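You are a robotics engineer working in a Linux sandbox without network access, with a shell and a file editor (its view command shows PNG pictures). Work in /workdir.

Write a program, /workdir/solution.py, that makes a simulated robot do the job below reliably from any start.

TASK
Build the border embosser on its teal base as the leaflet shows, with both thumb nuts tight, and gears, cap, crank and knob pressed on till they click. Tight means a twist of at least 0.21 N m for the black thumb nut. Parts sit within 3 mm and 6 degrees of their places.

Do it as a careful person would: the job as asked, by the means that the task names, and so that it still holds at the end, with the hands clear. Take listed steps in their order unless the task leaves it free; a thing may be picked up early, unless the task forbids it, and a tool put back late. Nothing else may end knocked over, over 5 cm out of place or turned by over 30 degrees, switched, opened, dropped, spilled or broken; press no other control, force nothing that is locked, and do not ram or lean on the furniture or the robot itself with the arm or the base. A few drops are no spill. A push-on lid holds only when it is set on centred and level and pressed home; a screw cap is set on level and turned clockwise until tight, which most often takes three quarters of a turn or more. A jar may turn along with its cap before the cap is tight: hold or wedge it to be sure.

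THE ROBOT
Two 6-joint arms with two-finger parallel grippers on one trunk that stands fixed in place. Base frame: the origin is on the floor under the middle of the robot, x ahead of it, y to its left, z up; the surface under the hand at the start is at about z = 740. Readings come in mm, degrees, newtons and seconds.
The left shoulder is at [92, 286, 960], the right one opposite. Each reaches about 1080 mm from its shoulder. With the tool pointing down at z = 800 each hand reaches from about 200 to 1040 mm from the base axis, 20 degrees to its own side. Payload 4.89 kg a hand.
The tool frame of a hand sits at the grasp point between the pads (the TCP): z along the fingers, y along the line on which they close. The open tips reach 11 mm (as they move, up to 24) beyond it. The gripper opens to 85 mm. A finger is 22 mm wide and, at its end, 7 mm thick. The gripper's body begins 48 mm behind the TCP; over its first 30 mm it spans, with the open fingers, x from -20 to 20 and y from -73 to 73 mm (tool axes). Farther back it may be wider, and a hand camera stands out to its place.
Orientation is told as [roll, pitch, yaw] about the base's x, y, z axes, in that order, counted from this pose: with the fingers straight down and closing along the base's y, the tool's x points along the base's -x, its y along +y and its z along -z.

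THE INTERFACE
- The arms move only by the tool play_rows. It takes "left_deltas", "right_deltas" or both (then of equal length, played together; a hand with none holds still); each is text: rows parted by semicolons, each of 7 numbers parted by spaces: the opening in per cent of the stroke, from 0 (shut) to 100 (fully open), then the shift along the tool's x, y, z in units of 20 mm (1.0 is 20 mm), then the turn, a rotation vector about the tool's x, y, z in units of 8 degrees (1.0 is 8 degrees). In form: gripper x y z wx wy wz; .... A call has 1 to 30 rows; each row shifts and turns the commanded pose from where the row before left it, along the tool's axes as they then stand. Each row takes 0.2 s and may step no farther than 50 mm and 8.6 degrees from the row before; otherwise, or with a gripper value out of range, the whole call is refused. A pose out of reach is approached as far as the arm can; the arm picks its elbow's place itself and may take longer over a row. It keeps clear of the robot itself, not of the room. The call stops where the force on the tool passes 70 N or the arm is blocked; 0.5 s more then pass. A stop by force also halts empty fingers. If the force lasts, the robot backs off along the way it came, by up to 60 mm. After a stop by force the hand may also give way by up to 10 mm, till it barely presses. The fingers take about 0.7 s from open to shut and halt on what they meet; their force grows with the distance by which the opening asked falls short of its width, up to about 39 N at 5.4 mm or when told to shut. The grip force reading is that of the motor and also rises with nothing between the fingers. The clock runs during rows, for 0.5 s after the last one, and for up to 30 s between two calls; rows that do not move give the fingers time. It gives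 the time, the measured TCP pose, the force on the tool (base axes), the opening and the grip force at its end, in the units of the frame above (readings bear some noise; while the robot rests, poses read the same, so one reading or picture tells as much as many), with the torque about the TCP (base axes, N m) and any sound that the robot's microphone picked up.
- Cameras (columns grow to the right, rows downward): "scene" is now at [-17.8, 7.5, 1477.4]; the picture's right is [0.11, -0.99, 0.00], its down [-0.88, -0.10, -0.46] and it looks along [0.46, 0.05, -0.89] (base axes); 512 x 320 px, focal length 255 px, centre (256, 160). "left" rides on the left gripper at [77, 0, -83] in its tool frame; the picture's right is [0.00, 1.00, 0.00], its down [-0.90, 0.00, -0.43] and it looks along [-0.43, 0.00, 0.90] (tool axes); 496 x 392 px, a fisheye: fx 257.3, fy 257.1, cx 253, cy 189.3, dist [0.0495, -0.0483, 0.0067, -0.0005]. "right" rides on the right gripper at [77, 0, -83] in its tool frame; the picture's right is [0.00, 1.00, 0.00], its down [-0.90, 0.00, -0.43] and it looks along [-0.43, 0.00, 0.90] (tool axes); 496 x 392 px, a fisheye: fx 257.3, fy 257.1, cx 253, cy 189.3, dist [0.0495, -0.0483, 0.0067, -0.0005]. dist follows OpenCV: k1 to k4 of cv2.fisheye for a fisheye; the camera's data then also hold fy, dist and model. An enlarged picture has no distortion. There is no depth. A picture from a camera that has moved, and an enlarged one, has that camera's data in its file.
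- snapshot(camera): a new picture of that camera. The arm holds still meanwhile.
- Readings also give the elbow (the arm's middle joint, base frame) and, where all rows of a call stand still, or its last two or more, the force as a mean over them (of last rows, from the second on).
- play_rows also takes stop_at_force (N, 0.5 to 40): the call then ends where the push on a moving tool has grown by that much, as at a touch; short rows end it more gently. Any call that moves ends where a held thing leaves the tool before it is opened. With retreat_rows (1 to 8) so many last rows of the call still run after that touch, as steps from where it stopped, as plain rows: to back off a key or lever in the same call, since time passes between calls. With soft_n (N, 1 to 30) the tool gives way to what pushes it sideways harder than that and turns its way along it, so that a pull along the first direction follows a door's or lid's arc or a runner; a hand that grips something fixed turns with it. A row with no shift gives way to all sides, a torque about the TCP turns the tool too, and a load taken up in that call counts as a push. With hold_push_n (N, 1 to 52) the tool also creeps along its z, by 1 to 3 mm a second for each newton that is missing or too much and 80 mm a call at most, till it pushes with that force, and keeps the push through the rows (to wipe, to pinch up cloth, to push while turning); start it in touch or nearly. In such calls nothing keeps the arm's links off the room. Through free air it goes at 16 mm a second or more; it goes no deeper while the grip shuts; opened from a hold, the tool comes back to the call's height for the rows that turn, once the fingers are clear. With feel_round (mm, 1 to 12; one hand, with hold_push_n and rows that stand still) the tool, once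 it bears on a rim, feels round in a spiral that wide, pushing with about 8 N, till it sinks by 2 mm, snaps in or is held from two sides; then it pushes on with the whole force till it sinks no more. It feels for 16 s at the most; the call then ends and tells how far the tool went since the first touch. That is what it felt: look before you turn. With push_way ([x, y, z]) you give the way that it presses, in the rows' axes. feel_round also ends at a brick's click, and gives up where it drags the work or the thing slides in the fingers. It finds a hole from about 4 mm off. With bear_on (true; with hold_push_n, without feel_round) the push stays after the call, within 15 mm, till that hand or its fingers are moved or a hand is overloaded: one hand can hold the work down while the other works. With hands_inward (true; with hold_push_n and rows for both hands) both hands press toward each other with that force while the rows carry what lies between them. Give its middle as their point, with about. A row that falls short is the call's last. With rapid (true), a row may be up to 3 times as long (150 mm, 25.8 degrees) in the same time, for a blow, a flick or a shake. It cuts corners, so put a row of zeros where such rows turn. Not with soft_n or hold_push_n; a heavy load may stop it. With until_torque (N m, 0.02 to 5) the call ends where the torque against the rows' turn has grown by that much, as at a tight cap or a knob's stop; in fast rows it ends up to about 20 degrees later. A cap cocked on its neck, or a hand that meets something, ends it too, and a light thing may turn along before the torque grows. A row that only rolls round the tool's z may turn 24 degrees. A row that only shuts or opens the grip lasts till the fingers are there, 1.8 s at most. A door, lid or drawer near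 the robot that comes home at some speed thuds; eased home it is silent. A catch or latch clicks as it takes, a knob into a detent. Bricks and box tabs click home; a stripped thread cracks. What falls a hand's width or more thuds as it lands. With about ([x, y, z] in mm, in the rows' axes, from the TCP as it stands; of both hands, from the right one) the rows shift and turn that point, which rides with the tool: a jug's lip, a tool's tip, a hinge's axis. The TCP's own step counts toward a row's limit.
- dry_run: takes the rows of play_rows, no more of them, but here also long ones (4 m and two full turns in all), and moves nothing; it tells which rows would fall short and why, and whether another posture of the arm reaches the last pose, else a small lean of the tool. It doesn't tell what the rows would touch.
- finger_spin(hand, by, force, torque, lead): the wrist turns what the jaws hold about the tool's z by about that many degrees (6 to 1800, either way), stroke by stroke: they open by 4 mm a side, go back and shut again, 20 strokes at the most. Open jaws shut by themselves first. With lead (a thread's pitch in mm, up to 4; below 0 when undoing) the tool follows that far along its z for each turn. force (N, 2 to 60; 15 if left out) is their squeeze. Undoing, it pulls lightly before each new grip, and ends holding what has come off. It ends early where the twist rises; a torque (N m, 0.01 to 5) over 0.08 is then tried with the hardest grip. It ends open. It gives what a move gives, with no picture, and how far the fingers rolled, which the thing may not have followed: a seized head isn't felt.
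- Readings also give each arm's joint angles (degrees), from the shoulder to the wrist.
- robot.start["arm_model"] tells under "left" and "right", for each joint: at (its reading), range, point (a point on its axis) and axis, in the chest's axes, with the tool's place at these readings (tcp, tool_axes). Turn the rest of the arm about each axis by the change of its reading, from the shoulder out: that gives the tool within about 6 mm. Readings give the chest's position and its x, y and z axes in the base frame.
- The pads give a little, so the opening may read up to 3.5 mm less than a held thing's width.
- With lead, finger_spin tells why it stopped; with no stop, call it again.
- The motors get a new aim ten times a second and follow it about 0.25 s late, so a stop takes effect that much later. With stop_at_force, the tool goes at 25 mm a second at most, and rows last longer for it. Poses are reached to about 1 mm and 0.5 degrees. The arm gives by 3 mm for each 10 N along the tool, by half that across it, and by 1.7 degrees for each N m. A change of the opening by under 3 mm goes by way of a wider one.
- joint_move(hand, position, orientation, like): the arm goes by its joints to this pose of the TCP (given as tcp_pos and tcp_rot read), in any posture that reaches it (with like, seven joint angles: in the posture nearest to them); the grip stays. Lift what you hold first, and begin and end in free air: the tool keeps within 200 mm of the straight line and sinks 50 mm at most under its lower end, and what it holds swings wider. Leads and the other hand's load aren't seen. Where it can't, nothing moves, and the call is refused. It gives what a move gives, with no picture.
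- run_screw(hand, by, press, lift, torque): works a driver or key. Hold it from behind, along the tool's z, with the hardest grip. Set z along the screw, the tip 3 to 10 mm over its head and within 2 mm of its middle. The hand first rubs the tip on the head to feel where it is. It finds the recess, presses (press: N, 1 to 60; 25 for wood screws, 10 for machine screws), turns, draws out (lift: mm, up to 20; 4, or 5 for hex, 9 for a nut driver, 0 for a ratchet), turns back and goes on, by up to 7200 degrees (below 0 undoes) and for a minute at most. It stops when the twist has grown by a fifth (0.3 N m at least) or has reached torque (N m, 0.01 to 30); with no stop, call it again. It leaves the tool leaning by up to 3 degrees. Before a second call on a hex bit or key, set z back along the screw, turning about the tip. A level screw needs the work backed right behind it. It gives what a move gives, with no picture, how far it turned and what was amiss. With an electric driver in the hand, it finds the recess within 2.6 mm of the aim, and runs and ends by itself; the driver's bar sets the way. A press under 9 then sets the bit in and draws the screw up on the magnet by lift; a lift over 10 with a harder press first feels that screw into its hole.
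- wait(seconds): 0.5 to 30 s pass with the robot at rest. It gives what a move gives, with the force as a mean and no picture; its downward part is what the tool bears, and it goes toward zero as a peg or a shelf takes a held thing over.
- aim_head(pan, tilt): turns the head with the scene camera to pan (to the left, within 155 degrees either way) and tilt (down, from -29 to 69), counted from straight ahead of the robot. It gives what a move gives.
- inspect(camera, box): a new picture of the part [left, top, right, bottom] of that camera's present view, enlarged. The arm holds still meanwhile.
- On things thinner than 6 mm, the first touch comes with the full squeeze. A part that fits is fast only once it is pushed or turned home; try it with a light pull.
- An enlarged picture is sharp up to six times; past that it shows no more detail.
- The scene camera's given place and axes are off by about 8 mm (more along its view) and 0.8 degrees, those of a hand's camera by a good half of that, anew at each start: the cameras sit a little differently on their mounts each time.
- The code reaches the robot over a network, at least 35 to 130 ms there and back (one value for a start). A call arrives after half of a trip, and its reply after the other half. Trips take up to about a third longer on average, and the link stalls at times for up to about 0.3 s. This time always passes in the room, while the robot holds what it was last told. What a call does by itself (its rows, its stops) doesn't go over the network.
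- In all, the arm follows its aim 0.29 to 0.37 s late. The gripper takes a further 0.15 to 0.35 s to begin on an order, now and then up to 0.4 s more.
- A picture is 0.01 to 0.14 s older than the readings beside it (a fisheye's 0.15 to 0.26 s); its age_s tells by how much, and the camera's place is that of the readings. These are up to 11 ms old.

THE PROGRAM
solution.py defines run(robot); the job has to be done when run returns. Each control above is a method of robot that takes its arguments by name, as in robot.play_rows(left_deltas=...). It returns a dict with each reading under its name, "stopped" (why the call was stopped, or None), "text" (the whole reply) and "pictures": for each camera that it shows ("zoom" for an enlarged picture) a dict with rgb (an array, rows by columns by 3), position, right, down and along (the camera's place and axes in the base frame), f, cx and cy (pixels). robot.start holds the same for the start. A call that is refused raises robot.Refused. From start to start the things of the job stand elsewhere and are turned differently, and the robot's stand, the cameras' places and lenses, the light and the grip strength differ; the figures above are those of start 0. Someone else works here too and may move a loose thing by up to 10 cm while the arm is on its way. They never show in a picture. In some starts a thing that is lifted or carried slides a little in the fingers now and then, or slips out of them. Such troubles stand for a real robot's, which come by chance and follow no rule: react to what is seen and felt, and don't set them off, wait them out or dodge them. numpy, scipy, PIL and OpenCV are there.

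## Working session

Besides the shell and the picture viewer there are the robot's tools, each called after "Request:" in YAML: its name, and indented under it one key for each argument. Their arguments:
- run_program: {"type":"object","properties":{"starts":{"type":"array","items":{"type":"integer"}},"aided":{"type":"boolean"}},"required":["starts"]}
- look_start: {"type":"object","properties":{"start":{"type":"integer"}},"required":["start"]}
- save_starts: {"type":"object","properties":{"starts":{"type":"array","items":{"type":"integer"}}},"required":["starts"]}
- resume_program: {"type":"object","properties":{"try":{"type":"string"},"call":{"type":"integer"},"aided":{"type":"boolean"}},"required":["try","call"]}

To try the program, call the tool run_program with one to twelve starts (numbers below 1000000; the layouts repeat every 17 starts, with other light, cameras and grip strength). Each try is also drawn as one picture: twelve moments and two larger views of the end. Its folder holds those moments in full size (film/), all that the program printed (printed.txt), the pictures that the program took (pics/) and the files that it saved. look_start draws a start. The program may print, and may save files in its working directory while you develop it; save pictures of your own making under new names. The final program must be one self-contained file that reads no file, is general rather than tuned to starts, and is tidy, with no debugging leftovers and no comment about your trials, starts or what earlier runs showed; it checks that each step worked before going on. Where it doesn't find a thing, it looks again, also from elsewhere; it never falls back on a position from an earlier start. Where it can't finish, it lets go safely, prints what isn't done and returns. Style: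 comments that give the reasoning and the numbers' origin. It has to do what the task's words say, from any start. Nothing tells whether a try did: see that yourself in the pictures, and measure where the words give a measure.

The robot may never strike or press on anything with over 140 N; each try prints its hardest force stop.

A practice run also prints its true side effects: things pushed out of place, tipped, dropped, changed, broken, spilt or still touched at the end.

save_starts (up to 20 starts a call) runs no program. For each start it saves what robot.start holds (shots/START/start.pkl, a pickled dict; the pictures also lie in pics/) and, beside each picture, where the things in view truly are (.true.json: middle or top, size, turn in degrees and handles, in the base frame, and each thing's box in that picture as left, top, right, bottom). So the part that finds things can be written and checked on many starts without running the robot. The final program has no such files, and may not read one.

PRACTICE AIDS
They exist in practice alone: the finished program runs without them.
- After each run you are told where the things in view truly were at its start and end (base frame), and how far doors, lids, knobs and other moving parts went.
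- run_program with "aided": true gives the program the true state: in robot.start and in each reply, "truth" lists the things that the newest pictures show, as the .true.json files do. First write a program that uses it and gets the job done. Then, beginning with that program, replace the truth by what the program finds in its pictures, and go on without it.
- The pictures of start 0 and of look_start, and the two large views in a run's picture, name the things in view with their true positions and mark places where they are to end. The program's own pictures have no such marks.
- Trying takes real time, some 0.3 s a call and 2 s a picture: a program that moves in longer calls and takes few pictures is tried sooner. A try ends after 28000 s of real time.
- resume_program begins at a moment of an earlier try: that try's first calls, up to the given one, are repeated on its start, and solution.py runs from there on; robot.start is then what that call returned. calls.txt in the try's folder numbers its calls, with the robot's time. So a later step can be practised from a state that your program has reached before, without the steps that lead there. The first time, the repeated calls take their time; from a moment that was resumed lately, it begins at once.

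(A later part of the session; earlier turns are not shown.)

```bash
    Seat("right bush in the base", BUSH, (0, RIGHT, 18), [9]),
    Seat("far guide", GUIDE, (SLOT_X, 0, 18), [9], yaw=90),
    Seat("near guide", GUIDE, (-SLOT_X, 0, 18), [9], yaw=90),
    Seat("brass roller", BRASS_ROLLER, (0, LEFT, 19), [14], slant=60),
    Seat("black roller", BLACK_ROLLER, (0, RIGHT, 19), [14], slant=60),
    Seat("left spacer", SPACER, (0, POST_Y, 27), [POST_TOP - 27]),
    Seat("right spacer", SPACER, (0, -POST_Y, 27), [POST_TOP - 27]),
    Seat("bridge", BRIDGE, (0, 0, 79),
         [(BRASS_TOP - 79, BRASS_ROLLER), (BLACK_TOP - 79, BLACK_ROLLER), POST_TOP - 79]),
    Seat("left bush in the bridge", BUSH, (0, LEFT, 80), [(BRASS_TOP - 80, BRASS_ROLLER), 9]),
    Seat("right bush in the bridge", BUSH, (0, RIGHT, 80), [(BLACK_TOP - 80, BLACK_ROLLER), 9]),
    Seat("left thumb nut", NUT, (0, POST_Y, 89), [POST_TOP - 89]),
    Seat("right thumb nut", NUT, (0, -POST_Y, 89), [POST_TOP - 89]),
    Seat("orange gear", ORANGE_GEAR, (0, LEFT, 95.5), [BRASS_TOP - 95.5], width=17.6, top=(21, 10)),
    Seat("yellow gear", YELLOW_GEAR, (0, RIGHT, 95.5), [BLACK_TOP - 95.5], width=17.6, top=(21, 10)),
    Seat("cap", CAP, (0, RIGHT, 112.5), [BLACK_TOP - 112.5], top=(0, 12)),
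    Seat("crank", CRANK, (0, LEFT, 111), [BRASS_TOP - 111], yaw=-90, width=17.7, top=(0, 25)),
    Seat("knob", KNOB, (0, LEFT - PIN_X, 136), [(16, CRANK)], top=(0, 34.3))]


E
cat > src/70_bench.py <<'E'
# ---------------------------------------------------------------------------------------------
# Keeping track of the parts
# ---------------------------------------------------------------------------------------------

# Patches of 265 mm that cover the board and the table round it, and then the rest of the table.
NEAR_PATCHES = [(-135, 110), (65, 110), (65, 330), (-135, 330)]
FAR_PATCHES = [(-135, 540), (65, 540), (270, 540), (270, 330)]


class Bench:
    """The two arms and what is known of the parts."""

    def __init__(self, robot):
        self.robot = robot
        self.arms = left, right = Arm(robot, "left"), Arm(robot, "right")
        left.other, right.other = right, left
        self.loose = []
        self.built = {}

    def bodies(self, *without):
        return FIXTURES + [p for p in self.loose + list(self.built.values()) if p not in without]

    def arms_for(self, spot):
        return sorted(self.arms, key=lambda arm: -arm.sign * spot[1])

    def use(self, arm):
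        park(arm.other, self.bodies())

    def update(self, views, leading, doubted=None):
        """Brings the list of loose parts into line with new pictures."""
        known, guesses = [], []
        for part in self.loose:
            others = self.bodies(part)
            if part is doubted or any(share_in_sight(v, part, others[1:]) > 0.7 for v in leading):
                refit = fit_loose(part, views, others)
                (known if convincing(refit, 0.7) and part is not doubted else guesses).append(refit)
            else:
                known.append(part)
        kinds = [kind for kind in KINDS if any(s.kind is kind and s not in self.built for s in SEATS)]
        found = find_parts(kinds, leading, views, known + list(self.built.values()), guesses)
        self.loose = known + found
        keep("update", views, None, self, leading, doubted)

    def patch_views(self, arm, patches, yaw=0):
        bodies = self.bodies() + [UNKNOWN_PARTS]
        park(arm.other, bodies)
        return [view_pair(arm, np.array([x, arm.sign * y, 15.0]), 265, 420, yaw, bodies)
                for x, y in patches]

    def take_in(self, pairs):
        self.update([view for pair in pairs for view in pair], [pair[0] for pair in pairs if pair])

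    def get_bearings(self):
        locate_kit(self.robot, self.arms)
        pairs = []
        for arm in self.arms:
            park(arm.other, FIXTURES + [UNKNOWN_PARTS])
            calibrate(arm)
            pairs += self.patch_views(arm, NEAR_PATCHES)
        # The bridge has its own rests on the board; the pictures tell whether it is there.
        self.loose = [Part(BRIDGE, Pose(t=(BRIDGE_START_X, 0, 19)))]
        self.take_in(pairs)
        note("survey", sorted(Counter(p.kind.name for p in self.loose).items()))

    def look_at(self, spot, size, distance, bodies, doubted=None, first=None, yaw=0):
        for arm in [first, first.other] if first else self.arms_for(spot):
            self.use(arm)
            views = view_pair(arm, spot, size, distance, yaw, bodies)
            if views:
                self.update(views, views[:1], doubted)
                return

    def look_round(self, spot):
        """Looks for what was moved from here or fell here."""
        note("look round", spot)
        spot = np.array([np.clip(spot[0], -160, 75), spot[1], 15.0])
        self.look_at(spot, 300, 430, self.bodies() + [UNKNOWN_PARTS])

    def examine(self, part, arm=None, yaw=0):
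        """Looks at a part closely. Gives it as it is then seen, or None if it is not there."""
        self.look_at(part.centre, 2 * part.shape.reach + 80, 260, self.bodies(), part, arm, yaw)
        near = [p for p in self.loose if np.linalg.norm(p.centre - part.centre) < 30]
        same = [p for p in near if p.kind is part.kind]
        note("examined", part.kind.name, part.centre, round(part.pose.tilt), [(p.kind.name, p.centre - part.centre, round(p.pose.tilt), round(float(p.sharp), 2), round(float(p.coloured), 2)) for p in near])
        if not same:
            self.look_round(part.centre)
        return min(same, key=lambda p: np.linalg.norm(p.centre - part.centre), default=None)

    def searches(self):
        """Ever wider searches; yields after each."""
        yield
        needed = Counter(seat.kind for seat in SEATS if seat not in self.built)
        there = Counter(part.kind for part in self.loose)
        for part in sorted(self.loose, key=lambda part: part.sharp):
            if part in self.loose and (there[part.kind] > needed[part.kind] or part.sharp < 0.6):
                self.examine(part)
                yield
        for patches, yaw in ((NEAR_PATCHES, 50), (FAR_PATCHES, 0), (NEAR_PATCHES, -50)):
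            for arm in self.arms:
                self.take_in(self.patch_views(arm, patches, yaw))
                yield

    def find(self, kind):
        for _ in self.searches():
            parts = [part for part in self.loose if part.kind is kind]
            if parts:
                return parts
        raise NotFound(f"no {kind.name} is to be seen")

    # -----------------------------------------------------------------------------------------
    # Handling
    # -----------------------------------------------------------------------------------------

    def plan_aside(self, parts, rests):
        """The best plan to lay one of the parts on a free spot, as nearly upright as can be."""
        for rest in rests:
            plans = [plan_move(arm, part, grasps(part.kind), rest_poses(
                part.kind, rest, free_spots(arm, part.centre, self.bodies(part))), self.bodies(part))
                     for part in parts for arm in self.arms]
            if any(plans):
                return min(filter(None, plans), key=lambda plan: plan.cost)
        return None

    def plan_for(self, seat, parts):
        """The best plan to take one of the parts straight to the seat, else to a better place."""
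        plans = [plan_move(arm, part, seat.grasps, seat.ends, self.bodies(part), seat.entry + 6)
                 for part in parts for arm in self.arms]
        if not any(plans):
            return self.plan_aside(parts, seat.kind.rests)
        plan = min(filter(None, plans), key=lambda plan: plan.cost - 2 * plan.part.sharp)
        plan.direct = True
        return plan

    def take(self, plan):
        """Grips the part and lifts it a little."""
        arm, grasp, part = plan.arm, plan.grasp, plan.part
        self.use(arm)
        travel(arm, backed(plan.start @ grasp.tool, HOVER), self.bodies(),
               opening=min(grasp.width + 2 * plan.play, STROKE))
        # A last look, from where the errors of the camera's mount matter least.
        view = arm.look(part.centre, 2 * part.shape.reach + 40)
        seen = fit(part, [view], self.bodies(part)[1:], springs((0.8, 0.8, 0.2), (0.5, 0.5, 2)), (1.8, 1.2, 0.8, 0.6))
        note("  hover", seen.centre - part.centre, seen.sharp)
        keep("hover", [view], seen)
        if seen.sharp < 0.5 * part.sharp:
            raise Trouble(f"the {part.kind.name} is no longer where it was")
        tool = seen.pose @ part.pose.inverse() @ plan.start @ grasp.tool
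        for back, step in ((7, 5), (0, 1.5)):
            if arm.line(backed(tool, back), step=step, stop_at_force=4) and tool.local(arm.pose.t)[2] < -2:
                self.withdraw(arm)
                raise Trouble(f"the fingers met something on the way to the {part.kind.name}")
        arm.set_fingers(0)
        note("  gripped", grasp.width, arm.width, float(arm.reading("gripper_force")), tool.local(arm.pose.t), arm.force)
        if not width_fits(arm, grasp):
            arm.set_fingers(min(max(grasp.width, arm.width) + 2 * plan.play, STROKE))
            self.withdraw(arm)
            raise Trouble(f"the fingers missed the {part.kind.name}")
        # The pads centre the part across; along them it stays where it lay.
        arm.load = Part(part.kind, grasp.tool.inverse().shifted(-tool.local(arm.pose.t) * (1, 0, 1)))
        arm.grasp = grasp
        self.loose.remove(part)
        arm.line(arm.pose.shifted(25 * Z), step=10, rest=3)
        self.check_load(arm)

    def check_load(self, arm):
        """Looks how the part sits in the fingers. Gives whether it has slid."""
        if not width_fits(arm, arm.grasp):
            raise Trouble(f"the {arm.load.kind.name} has left the grip")
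        tool, load = arm.pose, arm.load
        view = arm.look(tool(load.centre) - 6 * Z, min(2 * load.shape.reach + 45, 135))
        part, slid = find_in_hand(view, tool, load, self.bodies()[1:])
        note("  in hand", "SLID" if slid else "", tool.local(part.centre) - load.centre, (turn_vector(part.pose.R @ (tool @ load.pose).R.T) @ tool.R)[1], part.sharp, part.coloured, arm.width)
        keep("hand", [view], Part(load.kind, tool @ load.pose), self)
        if part.sharp > 0.4:
            # The camera tells the slide and the swivel; across, the pads know better.
            swivel = (turn_vector(part.pose.R @ (tool @ load.pose).R.T) @ tool.R)[1]
            shift = (tool.local(part.centre) - load.centre) * (1, 0, 1)
            load.pose = load.pose.turned(swivel * Y, load.centre).shifted(shift)
        return slid

    def withdraw(self, arm):
        arm.line(backed(arm.pose, 20), step=10)
        arm.line(backed(arm.pose, HOVER - 20), rest=3)

    def let_go(self, arm):
        arm.set_fingers(min(max(arm.width, arm.grasp.width) + 2 * RELEASE_PLAY, STROKE))
        arm.load = None

    def put_aside(self, arm):
        """Lays the part in the hand on a free spot, as nearly upright as the grasp allows."""
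        kind, bodies = arm.load.kind, self.bodies()
        spots = free_spots(arm, arm.pose.t, bodies)
        for _ in range(3):
            for rest in kind.rests:
                end, cost = best_end(arm, held(arm), rest_poses(kind, rest, spots), bodies, 20)
                if np.isfinite(cost):
                    break
            else:
                # No rest suits: lay it down as it hangs.
                end = resting(kind, (arm.pose @ arm.load.pose).R, spots[0], spots[0][2] + 1).pose
            note("  aside", end.t, end.tilt, cost)
            travel(arm, (end @ held(arm).tool).shifted(30 * Z), bodies)
            if not self.check_load(arm):
                break
        tool = end @ held(arm).tool
        if not arm.line(tool.shifted(4 * Z), step=4, stop_at_force=4):
            arm.line(tool.shifted(-4 * Z), step=0.7, stop_at_force=2.5)
        note("  set down", arm.pose.t - tool.t)
        part = Part(kind, arm.pose @ arm.load.pose)
        part.sharp = 1.0
        self.loose.append(part)
        self.let_go(arm)
        self.withdraw(arm)

    def make_room(self, part):
        """Takes away the nearest loose neighbour that can be taken."""
        def gap(other):
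            return clearance(part.pose(part.shape.skin)[None], 0, [other], 80)[0]

        for other in sorted((p for p in self.loose if p is not part and gap(p) < 80), key=gap):
            if self.plan_aside([other], other.kind.rests):
                other = self.examine(other)
                plan = other and self.plan_aside([other], other.kind.rests)
                if plan:
                    self.take(plan)
                    self.put_aside(plan.arm)
                return
        raise Trouble(f"the fingers have no room round the {part.kind.name}")

    def fetch(self, seat):
        """Takes a part in a grasp that suits the seat, and gives the arm that holds it. A part
        that lies on its side or its head is first stood up, a quarter turn at a time."""
        for _ in range(8):
            parts = self.find(seat.kind)
            plan = self.plan_for(seat, parts)
            if plan:
                part = self.examine(plan.part, plan.arm, tool_yaw(plan.start @ plan.grasp.tool))
            else:
                part = self.examine(parts[0])
            if not part:
                continue
            plan = self.plan_for(seat, [part])
            if not plan:
                self.make_room(part)
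                continue
            note("plan", plan.arm.side, plan.direct, plan.grasp.width, plan.grasp.slant, plan.grasp.tool.t[2] - tip_depth(plan.grasp.width), plan.play, plan.cost)
            self.take(plan)
            if plan.direct:
                return plan.arm
            self.put_aside(plan.arm)
        raise Trouble(f"no {seat.kind.name} could be stood up")


def width_fits(arm, grasp):
    """The pads give, so the opening reads up to 3.5 mm less than the part's width."""
    return -3.7 < arm.width - grasp.width < 2


def held(arm):
    """The grasp as the part now sits in the fingers."""
    return Grasp(arm.load.pose.inverse(), arm.grasp.grip)


E
cat > src/80_job.py <<'E'
# ---------------------------------------------------------------------------------------------
# Putting the parts in their places
# ---------------------------------------------------------------------------------------------

THREAD_PITCH = 1.25  # M8
THREAD_START = 7.0  # a nut slips over its post's tip till it is this far above the bridge
# Tight is 0.21 N m. The wrist's reading is good to about 0.04, so the nuts get a good deal more.
NUT_TWIST = 0.3


class Job(Bench):
    def built_of(self, kind):
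        return next(part for part in self.built.values() if part.kind is kind)

    def sight(self, arm, seat, hover):
        """How far off its place each rod stands. A roller leans in its bush till the second bush
        holds it, and the crank turns with its roller."""
        kinds = [kind for _, kind in seat.gates if kind]
        offsets = {None: np.zeros(3)}
        if not kinds:
            return offsets
        # From here the camera looks past the load, nearly straight down on the rods.
        asides = [hover.shifted(hover.R @ (-50, side * 45, 0) + 10 * Z) for side in (1, -1)]
        for goal in sorted(asides, key=lambda pose: np.linalg.norm(pose.t - arm.pose.t)):
            if find_path(arm, goal, arm.width, self.bodies()) is not None:
                travel(arm, goal, self.bodies())
                break
        for kind in kinds:
            rod = self.built_of(kind)
            tip = np.array([PIN_X if kind is CRANK else 0, 0, rod.shape.height])
            true = next(s.pose for s in SEATS if s.kind is kind)
            view = arm.look(true(tip) - 15 * Z, 100)
            others = self.bodies(rod)[1:] + [Part(arm.load.kind, arm.pose @ arm.load.pose)]
            if kind is CRANK:
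                turns, stiffness = [a * Z for a in range(-24, 25, 3)], springs((0.5, 0.5, 0.5), (0.4, 0.4, 10))
            else:
                turns = [(a, b, 0) for a in (-1.5, 0, 1.5) for b in (-1.5, 0, 1.5)]
                stiffness = springs((0.3, 0.3, 0.3), (2, 2, 1))
            seen = best_of([fit(Part(kind, true.turned(by, true(8 * Z))), [view], others, stiffness,
                                (1.8, 1.2, 0.8, 0.6), true, 8 * Z) for by in turns])
            offsets[kind] = (seen.pose(tip) - true(tip)) * (1, 1, 0) * (seen.sharp > 0.4)
            note("  sighted", kind.name, offsets[kind], seen.sharp)
            keep("sight", [view], seen, self)
        return offsets

    def choose_end(self, arm, seat):
        """The part's pose in the seat that suits the hand best, as the part now sits in it."""
        grasp, face = held(arm), face_of(arm.grasp.grip)
        end, cost = best_end(arm, grasp, seat.ends, self.bodies(), seat.entry + 6)
        hold, meant = (extent(g.contact(face)) for g in (grasp, arm.grasp))
        if not np.isfinite(cost) or hold < min(0.4 * meant, 9) or grasp.slant > seat.slant + 8:
            raise Trouble(f"the {seat.kind.name} has slid too far in the fingers")
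        return end.shifted(-1.5 * Z)

    def hover(self, arm, seat):
        """Holds the part above its seat. Gives the tool's pose in the seat, and the offsets."""
        def above(end):
            return (end @ held(arm).tool).shifted((seat.entry + 22) * Z)

        end = self.choose_end(arm, seat)
        offsets = self.sight(arm, seat, above(end))
        for _ in range(3):
            travel(arm, above(end).shifted(offsets[seat.gates[0][1]]), self.bodies())
            if not self.check_load(arm):
                break
            end = self.choose_end(arm, seat)
        return end @ held(arm).tool, offsets

    def push(self, arm, force, path=(), **options):
        return arm.play(path, rest=0 if path else 3, hold_push_n=force,
                        push_way=[float(v) for v in -arm.pose.R[2]], **options)

    def wiggle(self, arm, tool, seat, angle):
        """Turns the part about its axis while pushing, till it sinks: teeth find their gaps."""
        top = arm.pose.t[2]
        for way in (1, 1, -1, -1, -1, 1):
            axis = (arm.pose @ arm.load.pose).t
            self.push(arm, 4, [arm.pose.turned(way * angle * k / 4 * Z, axis) for k in range(1, 5)])
            note("  wiggled", arm.pose.t - tool.t)
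            if arm.pose.t[2] < top - 2:
                return

    def lower(self, arm, seat, tool, offsets, attempt):
        """Lowers the part through its gates till it bears. Gives whether it passed them all."""
        def height():
            return arm.pose.t[2] - tool.t[2]

        def down_to(z, step, force):
            # Straight down from where the hand is aimed, giving way to what pushes it sideways.
            at = arm.aimed_at + 0.1 * arm.force * (1, 1, 0)
            stopped = arm.line(Pose(tool.R, (at[0], at[1], tool.t[2] + z)), step=step, stop_at_force=force)
            note("  down", z, arm.pose.t - tool.t, arm.force, stopped and stopped[:60])
            return stopped

        for gate, rod in seat.gates:
            goal = tool.shifted(offsets[rod] + min(gate + 3, height()) * Z)
            if arm.line(goal, step=3, stop_at_force=7) and height() > gate + 3.5:
                return False
            for _ in range(3):
                if np.linalg.norm((arm.pose.t - goal.t)[:2]) > 0.6:
                    arm.aim = None
                    arm.line(goal, rest=1)
            note("  gate", gate, arm.pose.t - goal.t, arm.force)
            if down_to(gate - 4, 1, 5) and height() > gate - 2.5:
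                # A loose rod only leans along with the feeling, so it is first sighted again.
                if rod and rod is not CRANK and attempt < 2:
                    return False
                stopped = self.push(arm, 8, feel_round=3)
                note("  felt", arm.pose.t - tool.t, stopped)
                if height() > gate - 2.5:
                    return False
        bottom = THREAD_START if seat.kind is NUT else 0
        for _ in range(3):
            if height() < bottom + 12 or not down_to(bottom + 9, 4, 8):
                down_to(bottom - 2.5, 1.2, 6)
            if height() < bottom + 2.5 or arm.clicked:
                break
            if seat.kind is YELLOW_GEAR:
                self.wiggle(arm, tool, seat, 8)
                tool = Pose(arm.pose.R, tool.t)
        return True

    def seated(self, arm, seat):
        """Whether the part in the hand is seen to be down in its seat."""
        self.check_load(arm)
        pose = arm.pose @ arm.load.pose
        off = pose.t - seat.pose.t - (THREAD_START if seat.kind is NUT else 0) * Z
        note("  seated?", off, pose.tilt)
        return (np.linalg.norm(off[:2]) < (12 if seat.kind is KNOB else 3.5) and abs(off[2]) < 3.5
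                and min(pose.tilt, 180 - pose.tilt) < 8)

    def insert(self, arm, seat):
        for attempt in range(4):
            tool, offsets = self.hover(arm, seat)
            arm.clicked = False
            self.lower(arm, seat, tool, offsets, attempt)
            if arm.clicked and seat.top or self.seated(arm, seat):
                return
            rise = seat.pose.t[2] + seat.entry + 22 - (arm.pose @ arm.load.pose).t[2]
            arm.line(arm.pose.shifted(rise * Z), step=5, rest=1)
        raise Trouble(f"the {seat.name} does not go in")

    def press(self, arm, seat):
        """Presses harder and harder till the part clicks. The pads hold about 20 N by friction;
        if that is too little, the fingertips press on the part's top."""
        for force in (9, 13, 17):
            if not arm.clicked:
                self.push(arm, force)
                note("  pressed", force, arm.clicked)
        if arm.clicked:
            return
        width, height = seat.top
        place = (arm.pose @ arm.load.pose).t
        self.let_go(arm)
        tool = Pose(tool_axes(tool_yaw(arm.pose)), place + (height + tip_depth(width)) * Z)
        arm.line(tool.shifted(6 * Z), step=6)
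        arm.set_fingers(width)
        arm.line(tool.shifted(-4 * Z), step=1, stop_at_force=5)
        for force in (15, 25, 35):
            if not arm.clicked:
                self.push(arm, force)
                note("  pressed on top", force, arm.clicked)

    def tighten(self, arm):
        """Runs the nut down till the twist rises. From the thread's start that takes six turns."""
        self.push(arm, 4)
        arm.load = None
        for by in (1800, 720, 720):
            reply = arm.call("finger_spin", hand=arm.side, by=by, lead=THREAD_PITCH, torque=NUT_TWIST)
            arm.opening = arm.width
            note("  spun", arm.pose.t, extra(reply))
            if "rose to the torque" in reply["text"]:
                return True
        return False

    def see_in_seat(self, arm, seat, pose):
        """The part if it is seen at this pose in its seat, else None."""
        part = Part(seat.kind, pose)
        views = [arm.look(part.centre, 2 * part.shape.reach + 40)]
        for last in (False, True):
            seen = best_of([fit(Part(seat.kind, pose.shifted(z * Z)), views, self.bodies()[1:],
                                springs((0.5, 0.5, 3), (1.5, 1.5, 5))) for z in (0, 3, 6, 9)])
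            off = seen.pose.t - pose.t
            note("  in seat", off, seen.pose.tilt, seen.sharp)
            keep("seat", views, seen, self)
            if seen.sharp > 0.55 and np.linalg.norm(off) < 2.2 and seen.pose.tilt < 4:
                return seen
            if not last:
                views += view_pair(arm, part.centre, 2 * part.shape.reach + 40, 240, tool_yaw(arm.pose), self.bodies() + [part])
        return None

    def build(self, seat):
        arm = self.fetch(seat)
        self.insert(arm, seat)
        pose = seat.pose
        if seat.kind is KNOB:
            pose = Pose(t=(*(arm.pose @ arm.load.pose).t[:2], pose.t[2]))
        fast = True
        if seat.kind is NUT:
            fast = self.tighten(arm)
        elif seat.top:
            self.press(arm, seat)
            fast = arm.clicked
        if arm.load:
            self.let_go(arm)
        self.withdraw(arm)
        if not self.see_in_seat(arm, seat, pose) or not fast:
            raise Trouble(f"the {seat.name} is not home")
        self.built[seat] = Part(seat.kind, pose)

    def recover(self):
        """Frees the hands after a step that went wrong, and looks at what lies round them."""
        for arm in self.arms:
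            if arm.load and width_fits(arm, arm.grasp):
                self.put_aside(arm)
            elif np.linalg.norm(arm.pose.t - arm.home.t) > 20:
                spot, arm.load = arm.pose.t, None
                self.look_round(spot)

    def work(self):
        self.get_bearings()
        for seat in SEATS:
            save_state(self, SEATS.index(seat))
            for _ in range(6):
                try:
                    self.build(seat)
                    break
                except NotFound:
                    raise
                except Trouble as trouble:
                    print(f"{seat.name}: {trouble}; trying again")
                    self.recover()
            else:
                raise Trouble(f"the {seat.name} could not be put in")
        save_state(self, 18)
        for arm in self.arms:
            park(arm, self.bodies())


E
python - <<'E'
def sub(path, a, b):
    s=open(path).read(); assert s.count(a)==1,(path,a,s.count(a)); open(path,'w').write(s.replace(a,b))
sub('src/00_head.py','''def unit(v):''','''class NotFound(Trouble):
    """A part is nowhere to be seen."""


def unit(v):''')
sub('src/40_arm.py','''def tip_depth(width):''','''def tool_yaw(tool):
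    return Rotation.from_matrix(tool.R @ DOWN).as_euler("xyz", degrees=True)[2]


def tip_depth(width):''')
sub('src/50_moves.py','''        yaw = Rotation.from_matrix(pose.R @ DOWN).as_euler("xyz", degrees=True)[2]
        return Pose(tool_axes(yaw), raised(pose, z).t)''','''        return Pose(tool_axes(tool_yaw(pose)), raised(pose, z).t)''')
sub('src/40_arm.py','''        rows, at = [], self.pose
        if self.aim and np.linalg.norm(self.kit.local(self.aim.t) - at.t) < 3:
            # The hand stops at random some 0.5 mm from its aim, and rows count from the aim. So
            # the aim is kept track of, and drawn only part of the way to where the hand is.
            at = at.shifted(0.7 * (self.kit.local(self.aim.t) - at.t))
''','''        rows, at = [], Pose(self.pose.R, self.aimed_at)
''')
sub('src/40_arm.py','''        aim = self.kit @ at if path else self.aim''','''        aim = at.t if path else self.aim''')
sub('src/40_arm.py','''    @property
    def home(self):''','''    @property
    def aimed_at(self):
        """Where the next rows count from. The hand stops at random some 0.5 mm from its aim, so
        the aim is kept track of, and drawn only part of the way to where the hand is."""
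        at = self.pose.t
        if self.aim is None or np.linalg.norm(self.aim - at) > 3:
            return at
        return at + 0.7 * (self.aim - at)

    @property
    def home(self):''')
sub('src/40_arm.py',"# the commanded pose in the arm's readings, if it is known","# the commanded place of the TCP, if it is known")
sub('src/40_arm.py',"        self.clicked = False\n","        self.grasp = None  # how it was meant to be held\n        self.clicked = False\n")
s=open('dev/hook.py').read(); i=s.index('KEPT = [0]'); j=s.index('class Counted')
s=s[:i]+'''KEPT = [0]
def PL(L): return [(KINDS.index(p.kind), p.pose.R, p.pose.t, p.sharp, p.coloured, p.score) for p in L]
def LP(L):
    out = []
    for i, R, t, *r in L:
        out.append(Part(KINDS[i], Pose(R, t)))
        if r: out[-1].sharp, out[-1].coloured, out[-1].score = r
    return out
def keep(tag, views, part=None, b=None, leading=(), doubted=None):
    KEPT[0] += 1
    pickle.dump((tag, [pack(v) for v in views], part and PL([part])[0], b and dict(loose=PL(b.loose), built=PL(b.built.values()), leading=[views.index(v) for v in leading], doubted=doubted and PL([doubted]))), open(f'k{KEPT[0]:03d}_{tag}.pkl', 'wb'))
'''+s[j:]
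s=s.replace("    P = lambda L: [(KINDS.index(p.kind), p.pose.R, p.pose.t) for p in L]\n","").replace("loose=P(b.loose), built=P(b.built)","loose=PL(b.loose), built=PL(b.built.values())").replace("('arm_model', 'chest position', 'pictures')","('arm_model', 'chest position')")
s=s.replace("    P = lambda L: [Part(KINDS[i], Pose(R, t)) for i, R, t in L]\n","").replace("P(S['loose']), P(S['built'])","LP(S['loose']), dict(zip(SEATS, LP(S['built'])))").replace("b = Bench(r)","b = Job(r)")
s=s.replace("    print('%5.0f' % (time.time() - T0),","    print('%5.0f' % (time.time() - T0), 'k%d' % KEPT[0],")
open('dev/hook.py','w').write(s)
sub('dev/geo.py',"WANT=[k for k in KINDS for _ in range(k.count) if k is not BRIDGE]","WANT=[k for k in KINDS if k is not BRIDGE]")
sub('dev/k.py',"tag,vs,p=pickle.load(open(f,'rb'))\n    return tag,[unpack(v) for v in vs],p and Part(KINDS[p[0]],Pose(p[1],p[2]))","tag,vs,p,*r=pickle.load(open(f,'rb')); kept.extra=r and r[0]\n    return tag,[unpack(v) for v in vs],p and LP([p])[0]")
sub('dev/k.py',"draw(v,[p] if p else [],1)","draw(v,[p] if p else LP(kept.extra['loose']) if kept.extra else [],1)")
sub('dev/t15.py',"'min',round(min(p.score for p in ch)),out","'min',round(min(p.score for p in ch)),'extra',[(p.kind.name,p.centre.round(),round(p.score),round(p.sharp,2)) for k in KINDS for p in sorted([p for p in ch if p.kind is k],key=lambda p:-p.score)[sum(s.kind is k for s in SEATS):]],out")
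E
./build.sh; export OMP_NUM_THREADS=1; (python dev/t15.py 17 18 19 20 22 23 24 > tmp/a.txt 2>&1 &  python dev/t15.py 25 26 28 29 31 32 33 > tmp/b.txt 2>&1; wait); sed 's/np.float64//g; s/array//g' tmp/a.txt tmp/b.txt | cut -c1-420
```

```text
17 23 32s ['knob 0 s95 0.70', 'crank 5 s182 0.67', 'crank 90 s66 0.59', 'crank 90 s44 0.55', 'crank 95 s36 0.55', 'crank 95 s36 0.64'] min 36 extra [('bush', ([ 80., 324.,  22.]), 57, (0.48)), ('bush', ([ -10., -309.,   21.]), 37, (0.52)), ('crank', ([-154.,  -52.,   19.]), 66, (0.59)), ('crank', ([-153.,    5.,   19.]), 44, (0.55)), ('crank', ([ 80., 227.,   4.]), 36, (0.64)), ('crank', ([ 79., 230.,  16.]), 36, (0.
18 19 25s ['knob 0 s100 0.67', 'crank 10 s112 0.67', 'crank 90 s61 0.59', 'crank 93 s27 0.47'] min 27 extra [('crank', ([-154.,   -2.,   19.]), 61, (0.59)), ('crank', ([-159.,   56.,   20.]), 27, (0.47))] []
19 20 28s ['knob 0 s93 0.70', 'crank 20 s161 0.70', 'crank 93 s44 0.53', 'crank 162 s32 0.50', 'crank 93 s43 0.52'] min 32 extra [('guide', ([  58., -242.,   35.]), 136, (0.74)), ('crank', ([-159.,  -38.,   18.]), 44, (0.53)), ('crank', ([-159.,   10.,   19.]), 43, (0.52)), ('crank', ([-154.,  -76.,   40.]), 32, (0.5))] ['MISSED spacer [  37. -352.    9.] tilt 90']
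20 21 30s ['knob 0 s83 0.65', 'crank 5 s178 0.68', 'crank 91 s83 0.66', 'crank 92 s48 0.55', 'crank 93 s24 0.47'] min 24 extra [('yellow gear', ([-200.,  293.,   22.]), 83, (0.5)), ('crank', ([-154.,    3.,   19.]), 83, (0.66)), ('crank', ([-154.,  -62.,   19.]), 48, (0.55)), ('crank', ([-159.,   36.,   19.]), 24, (0.47))] ['bush e1.4 tilt 8/0 s112 0.83 0.95']
22 22 26s ['knob 0 s67 0.68', 'crank 90 s174 0.66', 'crank 90 s140 0.54', 'crank 93 s52 0.53', 'crank 20 s34 0.54', 'crank 10 s37 0.55'] min 30 extra [('bush', ([ -47., -181.,   21.]), 30, (0.45)), ('spacer', ([-198.,  -85.,   28.]), 64, (0.49)), ('crank', ([-201.,  -78.,   19.]), 140, (0.54)), ('crank', ([-159.,  -28.,   20.]), 52, (0.53)), ('crank', ([-155.,  -17.,   29.]), 37, (0.55)), ('crank', ([-155.,   52.,   
23 20 31s ['knob 2 s98 0.78', 'crank 32 s165 0.66', 'crank 93 s40 0.52', 'crank 6 s49 0.56', 'crank 162 s24 0.46'] min 24 extra [('crank', ([-155.,  -13.,   29.]), 49, (0.56)), ('crank', ([-159.,   51.,   18.]), 40, (0.52)), ('crank', ([-154.,   71.,   40.]), 24, (0.46))] []
24 20 30s ['knob 3 s86 0.73', 'crank 20 s119 0.56', 'crank 92 s61 0.60', 'crank 92 s35 0.51', 'crank 93 s28 0.48'] min 28 extra [('crank', ([-154.,  -53.,   19.]), 61, (0.6)), ('crank', ([-154.,   61.,   19.]), 35, (0.51)), ('crank', ([-159.,  -10.,   18.]), 28, (0.48))] []
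25 20 27s ['knob 0 s88 0.68', 'crank 7 s197 0.62', 'crank 92 s60 0.58', 'crank 7 s51 0.54'] min 22 extra [('spacer', ([  43., -209.,   20.]), 22, (0.64)), ('crank', ([-154.,   -8.,   19.]), 60, (0.58)), ('crank', ([-155.,   67.,   31.]), 51, (0.54))] []
26 22 29s ['knob 2 s90 0.78', 'crank 20 s87 0.58', 'crank 93 s36 0.50', 'crank 93 s22 0.48'] min 22 extra [('guide', ([ 100., -233.,   26.]), 45, (0.46)), ('spacer', ([ 100., -242.,   21.]), 108, (0.69)), ('spacer', ([ 98., 169.,  30.]), 99, (0.63)), ('crank', ([-159.,  -52.,   18.]), 36, (0.5)), ('crank', ([-159.,   56.,   18.]), 22, (0.48))] []
28 18 29s ['knob 3 s97 0.72', 'crank 20 s134 0.60', 'crank 93 s37 0.50'] min 37 extra [('crank', ([-159.,  -22.,   19.]), 37, (0.5))] []
29 19 26s ['knob 0 s93 0.71', 'crank 19 s127 0.58', 'crank 20 s47 0.54', 'crank 92 s38 0.48'] min 38 extra [('crank', ([-155.,    3.,   25.]), 47, (0.54)), ('crank', ([-154.,  -61.,   18.]), 38, (0.48))] []
31 22 25s ['knob 86 s150 0.83', 'knob 85 s58 0.56', 'crank 6 s124 0.63', 'crank 162 s45 0.47', 'crank 93 s35 0.51', 'crank 92 s39 0.53', 'crank 11 s43 0.56'] min 35 extra [('crank', ([  80., -225.,   29.]), 45, (0.47)), ('crank', ([-155.,  -16.,   27.]), 43, (0.56)), ('crank', ([-154.,   61.,   19.]), 39, (0.53)), ('crank', ([-159.,  -55.,   20.]), 35, (0.51)), ('knob', ([91., 51., 21.]), 58, (0.56))] []
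32 19 30s ['knob 0 s89 0.67', 'crank 20 s176 0.70', 'crank 90 s45 0.51', 'crank 21 s34 0.53'] min 34 extra [('crank', ([  55., -216.,   19.]), 45, (0.51)), ('crank', ([-155.,  -52.,   23.]), 34, (0.53))] []
33 21 30s ['knob 3 s100 0.73', 'crank 90 s221 0.69', 'crank 93 s43 0.53', 'crank 162 s26 0.47'] min 26 extra [('bush', ([-194.,  202.,   21.]), 52, (0.59)), ('spacer', ([ -95., -257.,   37.]), 77, (0.78)), ('crank', ([-159.,   49.,   20.]), 43, (0.53)), ('crank', ([-155.,    9.,   40.]), 26, (0.47))] []
```

```bash
cd /workdir && ls && wc -l src/*.py dev/*.py && cat build.sh
```

```text
build.sh
data
dev
mont.py
pics
runs
shots
solution.py
src
start0
tmp
    89 src/00_head.py
   186 src/10_shapes.py
    99 src/15_kinds.py
   193 src/20_view.py
   361 src/30_fit.py
   284 src/40_arm.py
   204 src/50_moves.py
   196 src/60_grasps.py
    57 src/65_seats.py
   263 src/70_bench.py
   239 src/80_job.py
    71 dev/base0.py
    26 dev/collect.py
    48 dev/geo.py
    41 dev/hook.py
    13 dev/k.py
  2212 dev/lib.py
    42 dev/r1.py
    18 dev/r2.py
    16 dev/recal.py
    21 dev/t1.py
     8 dev/t10.py
    15 dev/t11.py
    40 dev/t12.py
    37 dev/t13.py
    10 dev/t14.py
    16 dev/t15.py
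    12 dev/t16.py
    13 dev/t17.py
    37 dev/t18.py
     3 dev/t19.py
     7 dev/t2.py
    26 dev/t20.py
     8 dev/t21.py
    31 dev/t3.py
     8 dev/t4.py
     7 dev/t5.py
    39 dev/t6.py
    30 dev/t7.py
     4 dev/t8.py
    13 dev/t9.py
    74 dev/vis0.py
  5117 total
#!/bin/bash
# build.sh [extra dev file...]: concatenates the sources
cd /workdir; cat src/*.py dev/hook.py > dev/lib.py; cat dev/lib.py "$@" > solution.py
```

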